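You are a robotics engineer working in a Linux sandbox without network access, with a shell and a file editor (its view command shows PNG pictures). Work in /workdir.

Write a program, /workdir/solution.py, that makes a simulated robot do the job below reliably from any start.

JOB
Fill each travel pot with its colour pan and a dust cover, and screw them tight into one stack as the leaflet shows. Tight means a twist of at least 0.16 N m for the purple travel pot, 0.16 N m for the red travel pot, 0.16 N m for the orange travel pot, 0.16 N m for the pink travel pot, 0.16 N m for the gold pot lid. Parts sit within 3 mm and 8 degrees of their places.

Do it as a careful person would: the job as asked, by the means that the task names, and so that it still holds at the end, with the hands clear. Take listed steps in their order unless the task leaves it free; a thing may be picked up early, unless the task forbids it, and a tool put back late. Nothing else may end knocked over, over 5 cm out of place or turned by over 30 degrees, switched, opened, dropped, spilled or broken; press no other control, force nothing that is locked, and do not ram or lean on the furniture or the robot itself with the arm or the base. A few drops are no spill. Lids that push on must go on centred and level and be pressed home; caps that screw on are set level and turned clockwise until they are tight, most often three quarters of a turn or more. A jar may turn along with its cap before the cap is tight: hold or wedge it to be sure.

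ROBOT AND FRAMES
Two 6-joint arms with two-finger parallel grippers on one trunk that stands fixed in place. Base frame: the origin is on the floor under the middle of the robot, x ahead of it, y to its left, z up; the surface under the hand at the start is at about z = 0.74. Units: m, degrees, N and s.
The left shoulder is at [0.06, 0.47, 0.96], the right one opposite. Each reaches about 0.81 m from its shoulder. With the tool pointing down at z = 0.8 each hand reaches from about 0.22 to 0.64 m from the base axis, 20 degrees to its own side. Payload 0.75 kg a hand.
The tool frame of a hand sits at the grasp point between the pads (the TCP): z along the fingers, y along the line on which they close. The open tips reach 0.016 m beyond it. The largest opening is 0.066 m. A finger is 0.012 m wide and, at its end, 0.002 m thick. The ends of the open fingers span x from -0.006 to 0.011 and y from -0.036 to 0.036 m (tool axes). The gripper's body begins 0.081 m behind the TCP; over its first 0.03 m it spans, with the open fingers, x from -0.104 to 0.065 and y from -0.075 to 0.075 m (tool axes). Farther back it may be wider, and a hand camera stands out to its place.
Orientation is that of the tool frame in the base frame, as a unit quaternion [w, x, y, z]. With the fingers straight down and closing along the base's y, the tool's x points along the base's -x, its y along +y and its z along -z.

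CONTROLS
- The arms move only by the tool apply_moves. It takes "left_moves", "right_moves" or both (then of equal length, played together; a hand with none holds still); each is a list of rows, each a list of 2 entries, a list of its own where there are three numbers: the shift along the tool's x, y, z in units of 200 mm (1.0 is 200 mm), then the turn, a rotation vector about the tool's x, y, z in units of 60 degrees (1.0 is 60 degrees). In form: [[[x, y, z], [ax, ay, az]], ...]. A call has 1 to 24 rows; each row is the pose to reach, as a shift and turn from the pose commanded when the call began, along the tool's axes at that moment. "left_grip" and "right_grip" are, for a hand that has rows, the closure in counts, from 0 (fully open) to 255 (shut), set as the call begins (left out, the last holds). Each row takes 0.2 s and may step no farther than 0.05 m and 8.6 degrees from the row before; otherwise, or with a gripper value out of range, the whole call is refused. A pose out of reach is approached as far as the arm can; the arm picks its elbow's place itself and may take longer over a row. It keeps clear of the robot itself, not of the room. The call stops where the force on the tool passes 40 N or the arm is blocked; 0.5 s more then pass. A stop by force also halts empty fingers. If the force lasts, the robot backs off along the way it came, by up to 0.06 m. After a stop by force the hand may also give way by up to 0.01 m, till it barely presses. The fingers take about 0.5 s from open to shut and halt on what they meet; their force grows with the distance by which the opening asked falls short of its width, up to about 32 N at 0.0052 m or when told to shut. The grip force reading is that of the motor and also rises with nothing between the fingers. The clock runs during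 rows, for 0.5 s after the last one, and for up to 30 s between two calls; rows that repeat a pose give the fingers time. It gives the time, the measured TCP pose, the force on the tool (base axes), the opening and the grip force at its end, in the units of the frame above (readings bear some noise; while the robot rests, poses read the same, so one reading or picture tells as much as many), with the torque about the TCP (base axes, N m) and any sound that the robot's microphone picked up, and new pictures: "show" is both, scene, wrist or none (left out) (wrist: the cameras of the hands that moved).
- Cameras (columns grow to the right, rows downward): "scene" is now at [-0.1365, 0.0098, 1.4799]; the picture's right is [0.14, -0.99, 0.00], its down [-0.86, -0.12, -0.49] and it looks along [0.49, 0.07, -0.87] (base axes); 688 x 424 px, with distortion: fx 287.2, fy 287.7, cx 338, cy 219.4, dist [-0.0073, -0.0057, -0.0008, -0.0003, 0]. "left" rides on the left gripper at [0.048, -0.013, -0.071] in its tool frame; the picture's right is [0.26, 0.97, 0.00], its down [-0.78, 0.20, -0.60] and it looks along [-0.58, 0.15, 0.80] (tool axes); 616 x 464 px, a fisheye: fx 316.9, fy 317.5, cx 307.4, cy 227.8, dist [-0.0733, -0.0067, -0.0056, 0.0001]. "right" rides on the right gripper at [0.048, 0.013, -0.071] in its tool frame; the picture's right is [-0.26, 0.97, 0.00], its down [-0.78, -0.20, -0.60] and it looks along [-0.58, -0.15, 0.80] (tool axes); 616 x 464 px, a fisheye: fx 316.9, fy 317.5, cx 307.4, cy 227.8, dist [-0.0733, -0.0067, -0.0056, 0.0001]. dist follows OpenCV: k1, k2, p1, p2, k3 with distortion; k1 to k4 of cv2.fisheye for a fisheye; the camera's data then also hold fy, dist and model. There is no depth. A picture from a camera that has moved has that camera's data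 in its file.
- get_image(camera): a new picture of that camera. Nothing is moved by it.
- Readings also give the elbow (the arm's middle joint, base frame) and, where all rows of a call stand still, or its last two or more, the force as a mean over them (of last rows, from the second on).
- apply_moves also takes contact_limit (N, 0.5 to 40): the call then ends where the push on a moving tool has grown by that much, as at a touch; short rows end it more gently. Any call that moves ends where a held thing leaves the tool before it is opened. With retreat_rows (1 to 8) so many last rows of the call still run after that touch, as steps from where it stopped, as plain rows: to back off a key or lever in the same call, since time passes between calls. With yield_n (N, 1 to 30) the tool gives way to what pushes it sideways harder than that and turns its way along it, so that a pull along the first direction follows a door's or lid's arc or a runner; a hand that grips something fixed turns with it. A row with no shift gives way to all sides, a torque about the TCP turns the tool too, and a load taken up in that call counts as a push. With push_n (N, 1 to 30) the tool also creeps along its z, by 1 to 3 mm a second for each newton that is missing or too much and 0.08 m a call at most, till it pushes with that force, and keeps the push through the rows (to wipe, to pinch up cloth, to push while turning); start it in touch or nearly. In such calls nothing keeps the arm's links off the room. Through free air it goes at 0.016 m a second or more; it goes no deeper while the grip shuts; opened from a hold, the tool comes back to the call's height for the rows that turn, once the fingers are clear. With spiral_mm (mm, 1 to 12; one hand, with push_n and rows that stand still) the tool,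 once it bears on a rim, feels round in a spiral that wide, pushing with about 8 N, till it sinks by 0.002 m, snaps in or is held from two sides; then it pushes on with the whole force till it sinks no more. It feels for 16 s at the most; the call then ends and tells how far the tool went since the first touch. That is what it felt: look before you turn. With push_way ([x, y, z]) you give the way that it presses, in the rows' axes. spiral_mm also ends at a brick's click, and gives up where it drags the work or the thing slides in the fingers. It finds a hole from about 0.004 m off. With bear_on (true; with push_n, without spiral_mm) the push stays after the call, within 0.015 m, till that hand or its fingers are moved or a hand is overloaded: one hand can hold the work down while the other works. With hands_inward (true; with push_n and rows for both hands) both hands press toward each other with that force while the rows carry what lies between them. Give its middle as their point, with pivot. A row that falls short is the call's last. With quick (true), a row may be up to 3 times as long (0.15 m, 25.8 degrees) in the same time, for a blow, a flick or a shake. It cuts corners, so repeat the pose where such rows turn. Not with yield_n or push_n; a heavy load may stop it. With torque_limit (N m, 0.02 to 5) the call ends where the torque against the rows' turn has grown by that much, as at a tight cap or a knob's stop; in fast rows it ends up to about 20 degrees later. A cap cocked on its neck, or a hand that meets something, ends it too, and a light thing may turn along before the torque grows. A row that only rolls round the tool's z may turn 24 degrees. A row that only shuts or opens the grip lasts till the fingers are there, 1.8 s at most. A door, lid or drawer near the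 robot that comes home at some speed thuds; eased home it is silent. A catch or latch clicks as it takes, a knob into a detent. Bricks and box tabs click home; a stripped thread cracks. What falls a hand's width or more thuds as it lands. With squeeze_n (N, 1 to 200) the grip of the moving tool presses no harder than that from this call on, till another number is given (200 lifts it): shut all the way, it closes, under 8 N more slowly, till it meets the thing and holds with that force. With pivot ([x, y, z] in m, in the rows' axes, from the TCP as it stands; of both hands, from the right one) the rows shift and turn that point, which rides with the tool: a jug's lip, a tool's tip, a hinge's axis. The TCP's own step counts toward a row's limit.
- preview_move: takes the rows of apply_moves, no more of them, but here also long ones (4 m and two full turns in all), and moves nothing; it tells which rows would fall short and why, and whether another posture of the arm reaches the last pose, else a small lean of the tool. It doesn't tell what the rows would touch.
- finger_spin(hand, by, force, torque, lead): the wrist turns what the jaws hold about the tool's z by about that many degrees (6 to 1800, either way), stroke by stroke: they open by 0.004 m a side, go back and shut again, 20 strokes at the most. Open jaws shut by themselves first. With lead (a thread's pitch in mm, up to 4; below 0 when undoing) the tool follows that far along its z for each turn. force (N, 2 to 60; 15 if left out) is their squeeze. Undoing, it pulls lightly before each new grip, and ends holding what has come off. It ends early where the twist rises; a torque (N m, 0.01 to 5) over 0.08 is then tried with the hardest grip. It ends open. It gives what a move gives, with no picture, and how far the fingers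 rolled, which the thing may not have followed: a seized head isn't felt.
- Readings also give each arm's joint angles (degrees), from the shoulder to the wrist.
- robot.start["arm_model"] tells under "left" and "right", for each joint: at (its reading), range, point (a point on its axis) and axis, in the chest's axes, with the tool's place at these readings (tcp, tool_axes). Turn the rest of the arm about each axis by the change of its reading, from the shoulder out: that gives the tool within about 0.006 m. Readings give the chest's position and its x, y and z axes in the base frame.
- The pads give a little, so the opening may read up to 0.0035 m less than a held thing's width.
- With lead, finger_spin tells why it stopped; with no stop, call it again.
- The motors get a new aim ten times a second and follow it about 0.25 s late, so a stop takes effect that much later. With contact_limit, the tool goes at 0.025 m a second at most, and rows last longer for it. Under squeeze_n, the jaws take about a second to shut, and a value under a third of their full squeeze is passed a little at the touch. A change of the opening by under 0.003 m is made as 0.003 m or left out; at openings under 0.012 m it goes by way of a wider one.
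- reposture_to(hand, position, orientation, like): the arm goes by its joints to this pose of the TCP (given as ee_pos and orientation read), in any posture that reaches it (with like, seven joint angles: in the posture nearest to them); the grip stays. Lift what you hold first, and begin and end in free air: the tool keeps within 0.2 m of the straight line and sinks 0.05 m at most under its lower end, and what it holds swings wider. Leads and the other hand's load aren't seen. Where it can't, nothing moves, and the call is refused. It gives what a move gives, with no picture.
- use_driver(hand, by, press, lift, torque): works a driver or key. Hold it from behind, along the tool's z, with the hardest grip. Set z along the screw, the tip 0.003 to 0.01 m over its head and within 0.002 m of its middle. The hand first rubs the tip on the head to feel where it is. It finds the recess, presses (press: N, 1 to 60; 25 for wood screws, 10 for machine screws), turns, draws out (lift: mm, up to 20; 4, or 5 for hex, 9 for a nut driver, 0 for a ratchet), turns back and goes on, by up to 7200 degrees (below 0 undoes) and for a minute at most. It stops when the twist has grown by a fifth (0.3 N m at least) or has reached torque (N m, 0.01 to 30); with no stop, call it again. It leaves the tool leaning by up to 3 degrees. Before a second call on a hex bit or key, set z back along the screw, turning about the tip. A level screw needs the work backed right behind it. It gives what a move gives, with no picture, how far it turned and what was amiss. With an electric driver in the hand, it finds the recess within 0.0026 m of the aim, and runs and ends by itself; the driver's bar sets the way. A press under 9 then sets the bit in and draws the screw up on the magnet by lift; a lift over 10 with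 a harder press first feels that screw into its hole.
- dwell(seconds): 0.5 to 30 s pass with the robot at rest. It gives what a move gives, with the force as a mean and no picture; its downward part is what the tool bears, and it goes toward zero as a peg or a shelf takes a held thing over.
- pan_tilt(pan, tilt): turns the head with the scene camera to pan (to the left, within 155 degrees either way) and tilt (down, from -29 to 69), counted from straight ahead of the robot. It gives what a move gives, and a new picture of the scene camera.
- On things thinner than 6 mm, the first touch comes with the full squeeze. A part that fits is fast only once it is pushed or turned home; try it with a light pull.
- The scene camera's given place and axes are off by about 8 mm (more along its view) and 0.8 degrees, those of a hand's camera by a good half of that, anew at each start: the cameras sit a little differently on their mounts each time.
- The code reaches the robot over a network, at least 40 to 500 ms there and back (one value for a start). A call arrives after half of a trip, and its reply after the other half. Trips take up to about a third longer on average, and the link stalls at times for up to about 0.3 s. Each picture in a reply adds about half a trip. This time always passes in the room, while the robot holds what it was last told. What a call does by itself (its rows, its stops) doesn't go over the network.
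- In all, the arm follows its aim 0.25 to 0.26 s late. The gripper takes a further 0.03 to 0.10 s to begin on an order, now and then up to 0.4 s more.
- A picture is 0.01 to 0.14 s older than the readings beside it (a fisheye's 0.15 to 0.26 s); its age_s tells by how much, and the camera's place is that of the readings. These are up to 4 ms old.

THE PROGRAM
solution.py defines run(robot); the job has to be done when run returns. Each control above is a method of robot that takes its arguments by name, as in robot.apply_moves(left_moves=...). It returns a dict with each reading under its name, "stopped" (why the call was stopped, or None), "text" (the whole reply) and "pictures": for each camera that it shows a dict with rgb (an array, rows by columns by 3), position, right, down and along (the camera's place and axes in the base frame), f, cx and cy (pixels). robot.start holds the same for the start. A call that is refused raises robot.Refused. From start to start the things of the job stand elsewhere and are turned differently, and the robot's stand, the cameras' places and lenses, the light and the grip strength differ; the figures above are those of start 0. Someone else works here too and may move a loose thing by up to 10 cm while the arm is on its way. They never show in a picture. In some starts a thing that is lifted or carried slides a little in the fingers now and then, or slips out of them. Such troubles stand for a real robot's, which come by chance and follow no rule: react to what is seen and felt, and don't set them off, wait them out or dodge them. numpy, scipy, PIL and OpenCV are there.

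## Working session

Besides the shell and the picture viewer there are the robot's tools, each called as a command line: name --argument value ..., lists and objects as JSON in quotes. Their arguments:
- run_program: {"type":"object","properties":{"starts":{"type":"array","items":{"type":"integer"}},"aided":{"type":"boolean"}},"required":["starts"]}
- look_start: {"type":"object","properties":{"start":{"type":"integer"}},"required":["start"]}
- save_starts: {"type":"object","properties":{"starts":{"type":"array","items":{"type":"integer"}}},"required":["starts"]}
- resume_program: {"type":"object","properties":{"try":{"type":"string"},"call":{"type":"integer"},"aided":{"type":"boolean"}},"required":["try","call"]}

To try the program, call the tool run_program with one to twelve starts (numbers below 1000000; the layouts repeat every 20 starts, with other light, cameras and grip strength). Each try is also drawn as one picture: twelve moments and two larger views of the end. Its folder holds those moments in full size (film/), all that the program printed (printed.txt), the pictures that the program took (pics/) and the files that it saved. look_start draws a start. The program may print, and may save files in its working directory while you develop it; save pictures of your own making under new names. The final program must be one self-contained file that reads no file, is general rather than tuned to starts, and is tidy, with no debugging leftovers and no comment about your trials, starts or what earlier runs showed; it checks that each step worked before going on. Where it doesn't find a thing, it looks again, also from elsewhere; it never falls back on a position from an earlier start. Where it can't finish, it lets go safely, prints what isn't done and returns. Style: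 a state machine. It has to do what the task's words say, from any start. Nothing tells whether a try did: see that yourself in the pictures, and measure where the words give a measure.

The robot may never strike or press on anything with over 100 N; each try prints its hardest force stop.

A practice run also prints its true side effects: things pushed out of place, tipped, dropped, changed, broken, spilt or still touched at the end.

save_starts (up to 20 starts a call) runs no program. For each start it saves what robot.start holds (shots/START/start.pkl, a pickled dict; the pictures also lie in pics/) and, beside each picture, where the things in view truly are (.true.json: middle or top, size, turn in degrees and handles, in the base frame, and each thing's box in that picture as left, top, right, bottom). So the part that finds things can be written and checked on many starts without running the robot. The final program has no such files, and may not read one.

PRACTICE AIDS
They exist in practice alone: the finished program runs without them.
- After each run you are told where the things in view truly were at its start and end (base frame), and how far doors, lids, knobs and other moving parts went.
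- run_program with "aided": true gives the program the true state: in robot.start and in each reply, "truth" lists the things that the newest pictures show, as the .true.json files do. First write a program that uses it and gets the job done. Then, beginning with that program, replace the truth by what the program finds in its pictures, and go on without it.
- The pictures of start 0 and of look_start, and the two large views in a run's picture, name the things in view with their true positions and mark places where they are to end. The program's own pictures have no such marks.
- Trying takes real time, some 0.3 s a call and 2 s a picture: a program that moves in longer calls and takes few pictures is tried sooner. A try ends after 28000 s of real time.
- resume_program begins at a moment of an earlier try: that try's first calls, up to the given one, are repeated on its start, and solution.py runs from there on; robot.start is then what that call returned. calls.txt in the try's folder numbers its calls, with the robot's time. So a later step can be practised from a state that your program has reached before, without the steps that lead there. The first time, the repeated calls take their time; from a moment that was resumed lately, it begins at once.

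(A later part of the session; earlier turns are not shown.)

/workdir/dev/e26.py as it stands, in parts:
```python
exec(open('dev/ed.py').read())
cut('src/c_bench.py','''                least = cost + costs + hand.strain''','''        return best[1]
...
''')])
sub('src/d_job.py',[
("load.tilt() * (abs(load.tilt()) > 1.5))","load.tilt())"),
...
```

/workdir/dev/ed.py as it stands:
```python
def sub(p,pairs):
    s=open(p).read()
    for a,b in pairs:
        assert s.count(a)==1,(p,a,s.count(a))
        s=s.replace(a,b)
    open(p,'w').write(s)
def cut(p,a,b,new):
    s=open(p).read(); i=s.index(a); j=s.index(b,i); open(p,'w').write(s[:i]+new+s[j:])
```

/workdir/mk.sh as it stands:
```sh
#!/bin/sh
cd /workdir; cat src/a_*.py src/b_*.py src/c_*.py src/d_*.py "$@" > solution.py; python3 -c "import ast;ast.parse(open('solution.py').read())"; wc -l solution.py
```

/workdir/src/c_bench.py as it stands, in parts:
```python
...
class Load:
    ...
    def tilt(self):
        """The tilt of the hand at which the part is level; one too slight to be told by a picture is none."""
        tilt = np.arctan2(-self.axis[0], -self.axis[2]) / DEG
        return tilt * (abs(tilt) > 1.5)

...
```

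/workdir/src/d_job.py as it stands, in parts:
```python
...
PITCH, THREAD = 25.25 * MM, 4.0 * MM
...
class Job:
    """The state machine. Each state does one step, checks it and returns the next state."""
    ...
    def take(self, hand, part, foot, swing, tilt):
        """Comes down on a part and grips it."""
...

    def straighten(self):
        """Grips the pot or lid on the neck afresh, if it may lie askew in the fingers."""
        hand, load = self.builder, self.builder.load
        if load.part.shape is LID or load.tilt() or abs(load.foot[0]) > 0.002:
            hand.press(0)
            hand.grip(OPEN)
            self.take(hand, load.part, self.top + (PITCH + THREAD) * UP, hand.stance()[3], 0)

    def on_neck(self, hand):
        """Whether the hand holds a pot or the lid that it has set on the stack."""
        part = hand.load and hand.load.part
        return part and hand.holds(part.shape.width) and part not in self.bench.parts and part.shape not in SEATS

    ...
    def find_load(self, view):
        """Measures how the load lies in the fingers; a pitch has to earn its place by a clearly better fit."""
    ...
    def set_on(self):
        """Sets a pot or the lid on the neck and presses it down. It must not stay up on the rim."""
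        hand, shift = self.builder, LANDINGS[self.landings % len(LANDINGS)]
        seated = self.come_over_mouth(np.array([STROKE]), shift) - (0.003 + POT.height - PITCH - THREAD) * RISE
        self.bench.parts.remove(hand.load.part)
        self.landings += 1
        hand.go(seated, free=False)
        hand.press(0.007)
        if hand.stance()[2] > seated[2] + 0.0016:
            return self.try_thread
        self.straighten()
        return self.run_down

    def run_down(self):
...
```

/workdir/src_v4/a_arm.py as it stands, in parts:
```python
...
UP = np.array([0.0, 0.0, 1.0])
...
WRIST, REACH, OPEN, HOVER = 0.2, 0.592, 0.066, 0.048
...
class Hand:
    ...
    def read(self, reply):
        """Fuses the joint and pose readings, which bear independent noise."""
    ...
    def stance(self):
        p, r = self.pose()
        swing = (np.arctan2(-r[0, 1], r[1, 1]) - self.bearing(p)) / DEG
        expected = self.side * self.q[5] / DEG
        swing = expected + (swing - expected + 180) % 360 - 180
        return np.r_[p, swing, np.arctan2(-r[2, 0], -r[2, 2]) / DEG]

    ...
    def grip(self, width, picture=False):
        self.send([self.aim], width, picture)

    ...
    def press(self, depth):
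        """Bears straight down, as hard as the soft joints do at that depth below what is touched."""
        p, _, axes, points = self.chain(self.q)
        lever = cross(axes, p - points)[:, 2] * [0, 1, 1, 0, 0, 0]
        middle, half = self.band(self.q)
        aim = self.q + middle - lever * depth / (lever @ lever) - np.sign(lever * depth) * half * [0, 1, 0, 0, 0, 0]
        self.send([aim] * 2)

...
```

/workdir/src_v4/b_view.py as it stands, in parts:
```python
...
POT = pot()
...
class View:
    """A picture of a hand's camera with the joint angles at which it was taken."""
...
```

```bash
cd /workdir; python3 dev/sum.py 026 "SET_ON|RUN_DOWN|TRY_|STRAIGHTEN|TIGHTEN|TROUBLE|RECOVER|FREE|REVIEW|SEARCH" | cut -c1-230
```

```text
== runs/026_start0/trace.txt
SET_ON0 held0.97 d(-0.4,0.5) a(0.6,0.1) top1.00(-0.3,1.0,0.3)
STRAIGHTEN0
RUN_DOWN0 R0.4
TIGHTEN0 | 0.6 0.4 0.5 0.2 0.3 0.2 0.6 0.6 0.2 0.2 0.3 0.5 0.9 2.4 2.1 4.5
SET_ON3 held0.97 d(-0.5,0.1) a(0.5,0.3) top0.80(-0.0,-0.2,-1.2)
TRY_THREAD3 top0.87(1.1,0.9,-1.5)
SET_ON3 held0.96 d(-0.0,-0.0) a(0.1,-0.0) top0.86(-0.8,-1.0,-0.6)
TRY_THREAD3 NOTE find_top failed
STRAIGHTEN3
TIGHTEN3 0.4 0.3 0.3 0.5 0.5 0.2 0.5 0.3 0.4 0.6 0.6 0.6 0.4 0.7 0.4 0.3 | 0.3 0.5 0.2 0.5 0.3 0.7 0.5 0.5 0.2 1.1 2.2 4.0
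SET_ON6 held0.97 d(0.1,0.8) a(0.3,0.1) top0.79(-1.5,-1.1,-1.2)
TRY_THREAD6 top0.89(-0.3,0.2,-1.4)
SET_ON6 held0.98 d(0.0,-0.0) a(-0.0,-0.0) top0.98(1.2,0.3,-0.5)
STRAIGHTEN6
RUN_DOWN6 R0.5
TIGHTEN6 | 0.6 0.3 0.4 0.3 0.5 0.2 0.4 0.3 0.5 0.4 0.8 1.3 2.2 3.0 4.1
SET_ON9 held0.96 d(0.2,-0.1) a(0.2,0.1) top0.88(-1.9,-0.6,-1.2)
STRAIGHTEN9
RUN_DOWN9 R0.7
TIGHTEN9 | 0.5 0.4 0.6 0.7 0.5 0.6 0.4 0.7 0.5 0.6 0.3 1.5 2.0 2.2 2.3 2.1 3.6
SET_ON12 held1.00 d(-1.5,0.9) a(-0.5,-0.8) top1.00(-1.2,-0.9,-1.4)
STRAIGHTEN12
RUN_DOWN12 R0.5
TIGHTEN12 | 0.8 0.6 0.8 0.8 1.0 0.6 0.8 0.5 0.7 0.8 0.5 1.0 0.9 0.8 0.8 2.3 | 3.1 1.7 3.6
== runs/026_start16/trace.txt
SET_ON0 held0.97 d(0.2,-1.6) a(0.4,0.3) top0.98(0.8,-1.2,0.5)
TRY_THREAD0 top1.00(-0.7,-0.9,0.7)
SET_ON0 held0.95 d(-0.0,-0.0) a(0.2,0.1) top0.98(-0.2,-0.4,0.7)
STRAIGHTEN0
RUN_DOWN0 R0.9
TIGHTEN0 | 0.5 0.3 0.1 0.6 0.4 0.8 0.6 0.4 0.8 0.6 0.9 2.3 2.1 5.8
SET_ON3 held0.95 d(-0.1,-1.1) a(0.5,-0.1) top0.81(0.3,0.3,0.4)
TRY_THREAD3 NOTE find_top failed
STRAIGHTEN3
TIGHTEN3 0.4 0.1 0.4 0.0 0.5 0.2 0.3 0.2 0.2 0.4 0.4 -0.1 0.7 0.2 0.3 0.2 | 0.4 0.2 0.4 0.1 -0.0 0.3 0.1 0.6 0.7 0.7 2.7 3.4
SET_ON6 held0.96 d(-0.2,-0.8) a(0.4,0.0) top0.84(-0.0,0.1,0.2)
TRY_THREAD6 top0.93(-0.3,0.0,-0.2)
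SET_ON6 held0.98 d(0.0,-0.0) a(-0.2,-0.0) top0.81(-0.0,0.1,0.2)
STRAIGHTEN6
RUN_DOWN6 R0.7
TIGHTEN6 | 0.7 0.5 0.8 0.6 0.7 0.8 1.0 0.6 0.3 0.1 0.6 2.0 2.5 3.2 2.1 3.6
SET_ON9 held0.98 d(0.1,-0.9) a(0.4,0.2) top0.96(-0.5,-0.8,-0.3)
TRY_THREAD9 NOTE find_top failed
STRAIGHTEN9
TIGHTEN9 0.5 0.5 0.3 0.6 0.7 0.6 0.5 0.7 0.4 0.1 0.6 0.4 0.6 0.3 0.4 0.2 | 0.4 0.3 -0.0 0.1 0.5 0.4 0.4 0.3 0.4 1.0 2.4 2.9 5.5
SET_ON12 held0.94 d(0.9,-0.9) a(0.5,0.0) top0.98(-0.2,-0.1,-0.1)
STRAIGHTEN12
RUN_DOWN12 R0.1
TIGHTEN12 | 0.6 0.7 0.5 0.6 0.5 0.9 0.1 0.6 0.2 0.3 0.6 0.5 0.6 1.1 2.2 3.8
== runs/026_start18/trace.txt
SET_ON0 held0.98 d(-0.4,0.3) a(0.4,-0.1) top0.91(0.2,0.2,-0.0)
TRY_THREAD0 top0.98(-0.4,-1.1,0.6)
SET_ON0 held0.98 d(-0.0,0.0) a(0.1,-0.0) top1.00(-0.3,0.2,0.2)
STRAIGHTEN0
RUN_DOWN0 R0.7
TIGHTEN0 | 0.6 0.5 0.5 0.6 0.3 0.2 0.3 0.5 0.3 0.4 0.3 0.3 0.4 1.1 2.3 5.6
SET_ON3 held0.95 d(0.1,0.2) a(0.3,-0.2) top0.80(0.0,-0.2,-0.1)
STRAIGHTEN3
RUN_DOWN3 R0.3
TIGHTEN3 | 0.8 0.7 0.8 0.7 0.5 0.5 0.3 0.3 0.9 0.7 0.8 0.7 0.5 0.5 1.5 1.6 | 5.4
SET_ON6 held0.96 d(-0.4,0.0) a(0.2,-0.0) top0.82(-0.2,0.3,-0.1)
TRY_THREAD6 top0.90(0.4,-0.5,0.1)
SET_ON6 held0.98 d(-0.0,0.0) a(-0.1,-0.0) top0.81(-0.3,0.5,-0.1)
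STRAIGHTEN6
RUN_DOWN6 R0.4
TIGHTEN6 | 0.5 0.3 0.5 0.5 0.4 0.5 0.5 0.5 0.2 0.7 0.6 1.8 2.2 2.4 5.2
SET_ON9 held0.97 d(-0.3,-0.3) a(0.2,0.1) top0.87(-0.9,0.9,-0.4)
TRY_THREAD9 NOTE find_top failed
STRAIGHTEN9
TIGHTEN9 0.4 0.2 0.8 0.3 0.3 0.5 0.7 0.3 0.7 0.6 0.4 0.7 0.8 0.4 0.6 0.6 | 0.3 0.5 0.8 0.1 0.5 0.6 0.6 0.4 0.5 0.9 2.0 3.2 4.2
SET_ON12 held0.93 d(-0.4,1.6) a(0.8,1.3) top0.84(-0.2,-0.6,-0.4)
STRAIGHTEN12
RUN_DOWN12 R0.8
TRY_THREAD12 top0.90(-1.0,-1.9,-0.7)
SET_ON12 held0.98 d(1.7,2.5) a(13.2,-1.2) TROUBLE the lid has slid in the fingers
RECOVER12
FREE12 left
REVIEW12 NOTE find_top failed top0.87(-0.1,0.3,-1.3)
SEARCH12 NOTE [('lid', [301, 297]), ('black pot', [367, 67])]
SET_ON12 held0.97 d(-1.4,1.6) a(0.2,-0.4) top0.91(0.1,-0.8,-0.8)
STRAIGHTEN12
RUN_DOWN12 R0.7
TIGHTEN12 | 0.6 0.2 0.5 0.3 0.1 0.2 0.5 0.8 0.7 0.5 0.3 0.5 0.4 0.4 0.6 0.4 | 0.5 0.3 0.5 0.4 1.2 3.7
== runs/026_start3/trace.txt
SET_ON0 held0.97 d(-0.0,0.1) a(0.5,0.4) top1.00(1.2,0.9,-0.7)
TRY_THREAD0 top0.98(0.8,-0.2,-0.3)
SET_ON0 held0.98 d(-0.0,0.0) a(0.1,-0.0) top1.00(-0.3,-0.1,-0.7)
STRAIGHTEN0
RUN_DOWN0 R0.5
TIGHTEN0 | 0.6 0.6 0.5 0.5 0.5 0.7 0.9 0.5 0.8 0.4 0.4 0.7 0.7 1.8 2.2 2.4 2.4 5.7
SET_ON3 held0.97 d(-0.6,0.0) a(0.5,0.3) top0.79(-0.2,0.0,-1.1)
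STRAIGHTEN3
RUN_DOWN3 R0.7
TIGHTEN3 | 0.4 0.6 0.6 0.7 0.5 0.5 0.6 1.0 0.6 0.8 1.0 0.6 2.4 2.6 3.2 4.1
SET_ON6 held0.98 d(0.3,0.2) a(0.4,0.1) top0.77(-0.9,-0.6,-0.6)
STRAIGHTEN6
RUN_DOWN6 R0.8
TIGHTEN6 | 0.5 0.7 0.6 0.7 0.9 0.9 0.9 0.6 0.8 0.9 0.7 1.5 2.1 2.4 2.6 3.1 4.1
SET_ON9 held0.94 d(-2.4,-0.1) a(1.6,0.2) top0.94(0.3,0.0,-1.4)
STRAIGHTEN9
RUN_DOWN9 R0.7
TIGHTEN9 | 0.8 0.7 0.7 0.8 0.7 0.5 0.6 0.8 0.7 0.7 0.7 0.5 0.8 0.9 2.2 2.3 | 4.9
SET_ON12 held1.00 d(3.5,1.7) a(0.2,-0.7) top1.00(0.5,0.1,-1.7)
STRAIGHTEN12
RUN_DOWN12 R0.6
TRY_THREAD12 NOTE find_top failed
STRAIGHTEN12
TIGHTEN12 | 0.7 0.4 0.3 0.6 0.6 0.5 0.3 0.2 0.3 0.6 0.5 0.8 0.5 0.7 0.6 0.5 | 1.2 2.0 3.7
```

View /workdir/runs/026_start18/film.png

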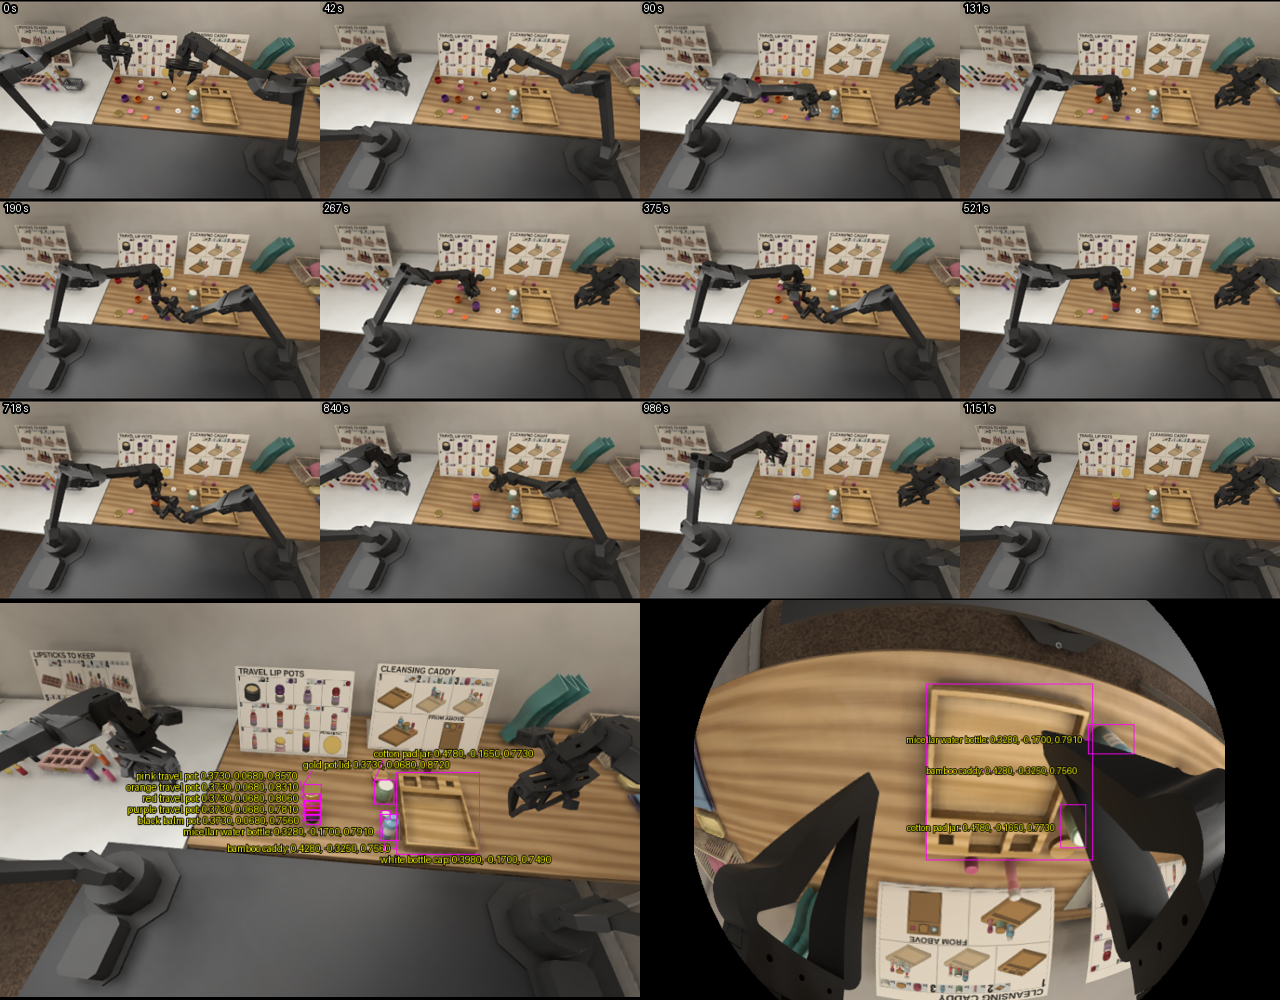

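View /workdir/start0/pics/000_scene.png

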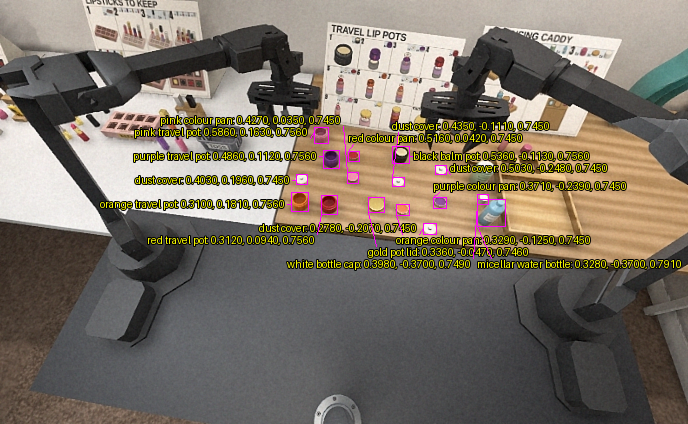

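```bash
cd /workdir && ls view start0 start0/pics; grep -n "SET_ON 12" runs/026_start18/trace.txt; awk '/SET_ON 12/{n++} n==1' runs/026_start18/trace.txt | cut -c1-200 | head -40
```

```text
start0:
pics

start0/pics:
000_left.json
000_left.png
000_right.json
000_right.png
000_scene.json
000_scene.png

view:
a.png
b.png
ov0.png
ov12.png
ov18.png
ov6.png
965:SET_ON 12  real 1214
1006:SET_ON 12  real 1274
1091:SET_ON 12  real 1389
SET_ON 12  real 1214
  #413 903.5 l st [339.5  185.02 871.11  89.04  -0.03] w 48.3 F [-5.8, 6.5, -0.7] M [-0.05, -0.16, -0.07]  
  #414 907.6 l st [365.8   99.86 914.34 149.79   0.16] w 48.3 F [3.7, -4.5, 0.3] M [0.19, 0.08, -0.03]  
     miss [ 1.81  0.57  0.28 -0.21  0.16] lag [ 0.17 -0.2   0.4   0.05 -0.33  0.16]
   view 62 left pink pot [370  66 857] t0 y-125 | cover [370  66 867] t0 y-10 | lid [367  96 902] t0 y109
   held: support 0.93 foot [-0.12  0.21 21.38] d [-0.38  0.21  1.63] axis [0.94 1.44] was [0.1  0.16]
   find_top: support 0.84 [368.76  69.07 840.64] moved [-0.17 -0.63 -0.36]
  #415 910.1 l st [371.05  70.3  895.54 150.08   0.09] w 48.3 F [3.1, -3.5, 0.2] M [0.12, 0.09, 0.03]  
     miss [-0.34  1.99 -0.96  0.08  0.09] lag [ 0.07  0.24 -0.6   0.08  0.3  -0.13]
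  #416 911.8 l st [371.23  69.89 897.26 150.08   0.07] w 48.3 F [-3.1, 4.6, -1.3] M [-0.03, -0.01, -0.03]  
     miss [-0.16  1.58  0.75  0.08  0.07] lag [ 0.07  0.29 -0.37  0.07  0.03 -0.13]
  #417 913.5 l st [371.62  69.23 897.45 150.09   0.04] w 48.3 F [-1.4, 1.8, -0.4] M [0.1, 0.12, 0.0]  
     miss [0.23 0.91 0.95 0.09 0.04] lag [ 0.06  0.16 -0.1   0.06 -0.08 -0.13]
  #418 915.2 l st [371.85  68.25 896.59 149.97   0.1 ] w 48.3 F [2.8, -2.9, 0.2] M [0.12, 0.13, -0.01]  
     miss [ 0.46 -0.06  0.09 -0.03  0.1 ] lag [ 0.   -0.11  0.22  0.09 -0.18 -0.02]
  #419 917.1 l st [372.06  67.64 891.42 149.98  -0.07] w 48.3 F [0.9, -2.1, 0.1] M [-0.23, 0.02, 0.03]  
     miss [ 0.67 -0.68 -0.04 -0.02 -0.07] lag [-0.02 -0.12  0.2   0.07  0.03 -0.01]
  #420 918.4 l st [371.74  67.75 891.25 149.98   0.02] w 48.3 F [-3.5, 4.1, 7.7] M [0.05, 0.1, -0.03]  
STRAIGHTEN 12  real 1241
  #421 919.6 l st [371.77  67.79 891.38 149.98   0.01] w 48.3 F [3.8, -4.6, 0.7] M [0.11, 0.16, 0.01]  
  #422 920.9 l st [371.77  67.71 891.53 149.98  -0.01] w 66.0 F [1.1, -2.0, -2.0] M [0.05, 0.05, 0.05]  
  #423 922.8 l st [370.55  68.64 888.91 150.    -0.17] w 66.0 F [6.4, -9.2, -0.5] M [0.13, 0.13, 0.02]  
     miss [ 1.79 -0.43 -0.16  0.02 -0.17] lag [ 0.11 -0.15  0.21  0.05  0.12 -0.05]
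  #424 924.5 l st [369.27  68.12 889.84 150.09  -0.26] w 66.0 F [6.8, -8.6, 0.8] M [0.11, 0.16, 0.0]  
     miss [ 0.51 -0.95  0.77  0.11 -0.26] lag [-0.04  0.07  0.04  0.06  0.23 -0.15]
  #425 926.2 l st [368.69  69.44 889.47 150.03   0.11] w 66.0 F [2.8, -2.6, -1.1] M [0.2, 0.11, -0.01]  
     miss [-0.07  0.37  0.4   0.05  0.11] lag [-0.04  0.07 -0.04  0.16 -0.06 -0.15]
  #426 928.0 l st [369.32  68.6  889.53 150.03  -0.16] w 49.0 F [5.6, -6.3, 1.2] M [0.15, 0.13, -0.01]  
RUN_DOWN 12  real 1251
  #427 929.3 l st [369.57  69.24 888.18 150.03  -0.07] w 49.0 F [1.2, -1.9, 6.9] M [0.15, 0.16, 0.01]  
  #428 933.2 l st [ 369.92   68.31  888.08 -149.3    -0.31] w 49.0 F [0.1, -0.2, 7.9] M [0.14, 0.05, 0.05]  
     roll 300 lag 0.83
  #429 934.5 l st [ 369.73   68.44  888.32 -149.58   -0.32] w 49.0 F [5.1, -6.1, 0.2] M [0.11, 0.12, 0.03]  
TRY_THREAD 12  real 1264
  #430 936.4 l st [ 369.87   67.54  900.03 -149.5    -0.49] w 49.0 F [4.1, -5.2, 0.9] M [0.17, 0.02, -0.01]  
     miss [ 0.13 -0.9  -0.29  0.08 -0.17] lag [-0.11 -0.1   0.11  0.15  0.1  -0.17]
  #431 937.5 l st [ 369.87   67.53  900.1  -149.5    -0.5 ] w 49.0 F [1.0, -2.2, -0.7] M [0.11, -0.03, -0.02]  
  #432 940.2 l st [ 342.39   82.34  936.09 -149.66    0.34] w 49.0 F [-0.1, -2.8, -1.6] M [0.1, 0.11, 0.01]  
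     miss [ 1.1   1.21 -2.92 -0.16  0.34] lag [ 0.13 -0.33  0.05  0.1  -0.11  0.11]
   view 63 left pink pot [370  63 857] t0 y-57 | cover [370  64 867] t0 y58 | lid [347  78 923] t16 y166
```

```bash
cd /workdir && cat > dev/e27.py <<'EOF'
exec(open('dev/ed.py').read())
cut('src/d_job.py','    def straighten(self):','    def on_neck(','''    def straighten(self):
        """Grips the pot or lid on the neck afresh, if it may lie askew in the fingers. Tells whether it sits level."""
        hand, load = self.builder, self.builder.load
        if load.part.shape is POT and not load.tilt() and abs(load.foot[0]) < 0.002:
            return True
        hand.press(0)
        hand.grip(OPEN)
        self.take(hand, load.part, self.top + (PITCH + THREAD) * UP, hand.stance()[3], 0)
        hand.grip(0, picture=True)
        return self.find_load(View(hand)) and abs(hand.load.tilt()) < 4.5

''')
sub('src/d_job.py',[("""        if hand.stance()[2] > seated[2] + 0.0016:
            return self.try_thread
        self.straighten()
        return self.run_down
""","""        return self.run_down if hand.stance()[2] < seated[2] + 0.0016 and self.straighten() else self.try_thread
"""),("It must not stay up on the rim.","It must neither stay up on the rim nor sit cocked.")])
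EOF
python3 dev/e27.py; for r in 023_start13 023_start15; do echo == $r; cat runs/$r/printed.txt; grep -n -B12 -A14 "held thing left" runs/$r/trace.txt | cut -c1-200 | head -60; done
```

```text
== 023_start13
Trouble after 5 of 13 steps: the cover has slid in the fingers
Trouble after 9 of 13 steps: the pink pot has slid in the fingers
Trouble after 11 of 13 steps: stopped in row 4 (right hand): the held thing left the tool; the commanded pose is now the measured one
Trouble after 11 of 13 steps: the cover was not found
Trouble after 11 of 13 steps: the cover was not found
Trouble after 11 of 13 steps: the cover was not found
Trouble after 11 of 13 steps: the cover was not found
The stack is filled and tight.
done 13 calls 717 views 181 real 2454
1081-     miss [ 0.04  0.34 -1.49 -0.16  0.02] lag [-0.05 -0.21  0.13  0.11  0.12 -0.23]
1082-  #451 952.5 r st [351.04  40.5  763.25   9.78   0.18] w 27.0 F [-3.2, -6.8, -0.9] M [0.14, -0.05, -0.01]  
1083-     miss [-0.1   1.01  3.05 -0.22  0.18] lag [-0.06  0.23  0.15  0.   -0.19 -0.22]
1084-  #452 953.5 r st [352.4   42.35 767.93   9.83   0.51] w 10.5 F [-9.6, -14.6, 0.7] M [0.17, -0.23, 0.0]  
1085-  #453 955.3 r st [353.4   43.61 795.34   9.82   0.77] w 10.5 F [9.2, 13.2, 0.0] M [-0.18, 0.19, -0.08]  
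1086-     miss [ 1.    1.27  2.42 -0.01  0.26] lag [-0.04 -0.04  0.5   0.19 -0.19 -0.11]
1087-FILL 11  real 1490
1088-  #454 958.4 r st [398.31 -27.76 923.55  14.93   0.2 ] w 10.5 F [-3.1, -3.9, -1.9] M [0.15, -0.23, -0.02]  
1089-     miss [ 1.02 -0.09  1.85 -0.07  0.2 ] lag [ 0.04  0.11  0.11  0.18  0.01 -0.11]
1090-   view 88 right cover [394 -58 842] t0 y-95 | pink pan [395 -56 856] t0 y-179 | pink pot [394 -58 857] t0 y13
1091-   held: support 0.98 foot [ 2.25 -0.3  24.28] d [-1.11 -0.3  -2.92] axis [-0.26  1.08] was [-0.51 -0.19]
1092-   find_top: support 0.96 [385.58 -55.35 840.2 ] moved [-0.3   0.07 -1.  ]
1093:  #455 960.2 r st [386.27 -52.07 906.4   15.07   0.19] w 0.0 F [-8.1, -10.4, -2.5] M [0.16, -0.2, -0.01] ['stopped in row 4 (right hand): the held thing left the tool; the commanded pose is now t
1094:TROUBLE stopped in row 4 (right hand): the held thing left the tool; the commanded pose is now the measured one
1095-RECOVER 11  real 1499
1096-FREE 11 right real 1499
1097-  #456 961.2 r st [386.74 -51.57 905.82  15.06   0.39] w 8.0 F [-3.1, -3.1, -1.9] M [0.17, -0.19, 0.02]  
1098-  #457 963.0 r st [388.55 -48.92 950.74  15.01   1.93] w 8.0 F [1.3, 2.7, 0.0] M [0.04, 0.01, 0.01]  
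1099-     miss [ 1.82  2.65  9.92 -0.06  1.54] lag [-0.02  0.2   0.14  0.01  0.08 -0.06]
1100-  #458 963.9 r st [387.58 -49.79 950.56  14.97   1.63] w 8.0 F [-3.9, -5.3, -0.6] M [0.12, -0.27, -0.02]  
1101-REVIEW 11  real 1503
1102-  #459 965.9 r st [396.73 -31.03 914.44  15.06  -0.99] w 66.0 F [-0.4, 0.4, -0.1] M [-0.1, 0.13, 0.02]  
1103-     miss [-0.24 -3.43 -7.06  0.06 -0.99] lag [ 0.19 -0.17 -0.46  0.01  0.04  0.04]
1104-   view 89 right pink pan [395 -56 856] t0 y-179 | pink pot [394 -58 857] t0 y13 | cover [402 -38 877] t0 y76
1105-NOTE find_top failed
1106-SEARCH 11  real 1506
1107-  #460 970.4 r st [ 249.35 -398.65 1017.11   -0.45   -0.6 ] w 66.0 F [-2.5, 0.1, -1.9] M [0.18, -0.1, -0.02]  
1108-     miss [-0.65  1.35 -2.89 -0.45 -0.6 ] lag [-0.14 -0.32 -0.17  0.1   0.07 -0.15]
== 023_start15
Trouble after 5 of 13 steps: stopped in row 9 (right hand): the held thing left the tool; the commanded pose is now the measured one
Trouble after 10 of 13 steps: the pink pan is not in its place
Trouble after 10 of 13 steps: the pink pan was not found
Trouble after 10 of 13 steps: the pink pan was not found
Trouble after 10 of 13 steps: the pink pan was not found
Trouble after 10 of 13 steps: the pink pan was not found
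Trouble after 10 of 13 steps: the pink pan was not found
Trouble after 10 of 13 steps: the pink pan was not found
Trouble after 10 of 13 steps: the pink pan was not found
Not done: pink pan, cover, lid
done 10 calls 726 views 206 real 2538
490-FETCH 5  real 708
491-PICK 5 right cover real 708
492-  #209 420.3 r st [ 480.35 -280.71  807.65   -0.22    0.04] w 66.0 F [-0.6, -0.2, -1.4] M [0.11, -0.03, -0.06]  
493-     miss [ 0.35 -0.71  0.15 -0.22  0.04] lag [ 0.07  0.03 -0.02  0.06  0.03 -0.29]
494-   view 37 right cover [ 338 -161  791] t0 y-27 | red pan [ 338 -161  806] t0 y-4 | red pot [ 339 -160  806] t0 y-27
495-   find_part: support 1.00 [ 481.26 -279.97  739.79] moved [ 1.26  0.03 -0.21]
496-  #210 422.4 r st [ 481.93 -279.9   759.57    0.06    0.11] w 27.0 F [4.8, 1.6, -0.8] M [-0.11, 0.19, -0.02]  
497-     miss [0.67 0.07 0.18 0.06 0.11] lag [-0.01 -0.01  0.08  0.05  0.04  0.01]
498-  #211 423.4 r st [ 481.87 -279.74  759.62   -0.01    0.11] w 10.5 F [3.0, 0.5, 0.1] M [-0.01, -0.17, 0.02]  
499-  #212 425.2 r st [ 482.11 -280.11  784.78    0.07    0.14] w 10.5 F [1.4, -0.5, -0.7] M [-0.13, 0.23, 0.01]  
500-     miss [ 0.24 -0.37  0.15  0.08  0.03] lag [-0.    0.02 -0.    0.16  0.01 -0.07]
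501-FILL 5  real 720
502:  #213 428.1 r st [ 362.8  -142.68  865.71   -0.24   -0.01] w 0.0 F [-0.4, 0.3, 0.7] M [0.03, -0.1, 0.02] ['stopped in row 9 (right hand): the held thing left the tool; the commanded pose is now t
503:TROUBLE stopped in row 9 (right hand): the held thing left the tool; the commanded pose is now the measured one
504-RECOVER 5  real 726
505-FREE 5 right real 726
506-  #214 429.5 r st [ 362.67 -142.6   865.69   -0.31   -0.02] w 8.0 F [-0.1, 0.0, -0.4] M [0.03, -0.11, 0.01]  
507-  #215 431.4 r st [ 364.54 -139.31  908.52   -0.47    1.47] w 8.0 F [0.4, 0.9, -0.9] M [0.05, -0.13, -0.01]  
508-     miss [ 1.87  3.29  7.82 -0.16  1.49] lag [-0.14  0.21  0.08  0.08  0.1  -0.22]
509-  #216 432.2 r st [ 364.13 -139.74  908.67   -0.46    1.3 ] w 8.0 F [-0.1, -0.8, 1.5] M [0.06, 0.04, 0.04]  
510-REVIEW 5  real 731
511-  #217 434.2 r st [ 355.31 -138.4   866.06   -0.05   -1.  ] w 66.0 F [-4.1, -4.7, -1.5] M [0.16, -0.18, 0.02]  
512-     miss [-2.11 -1.58 -4.84 -0.05 -1.  ] lag [-0.01 -0.32 -0.05 -0.04 -0.19 -0.02]
513-   view 38 right cover [ 338 -161  791] t0 y-27 | red pan [ 338 -161  806] t0 y-4 | red pot [ 339 -160  806] t0 y-27
514-   find_top: support 0.98 [ 336.85 -159.51  790.26] moved [-0.6  -0.31 -0.34]
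515-NOTE find_filling failed
516-SEARCH 5  real 735
517-  #218 437.9 r st [ 250.05 -400.05 1017.34    0.23   -0.8 ] w 66.0 F [-1.5, 0.0, -1.8] M [-0.05, -0.2, -0.03]  
```

```bash
cd /workdir && cat > dev/inj2.py <<'EOF'


# ---- aim errors put in at the lid to exercise the recovery
_L0=LANDINGS.copy()
_so=Job.set_on
def _set_on(self):
    global LANDINGS
    LANDINGS=_L0.copy()
    if self.done==12 and self.landings<2: LANDINGS[:2]=[[0.0024,0.0014,0],[-0.0026,-0.0012,0]]
    return _so(self)
Job.set_on=_set_on
EOF
./mk.sh dev/hook.py dev/inj2.py
```

```text
1501 solution.py
```

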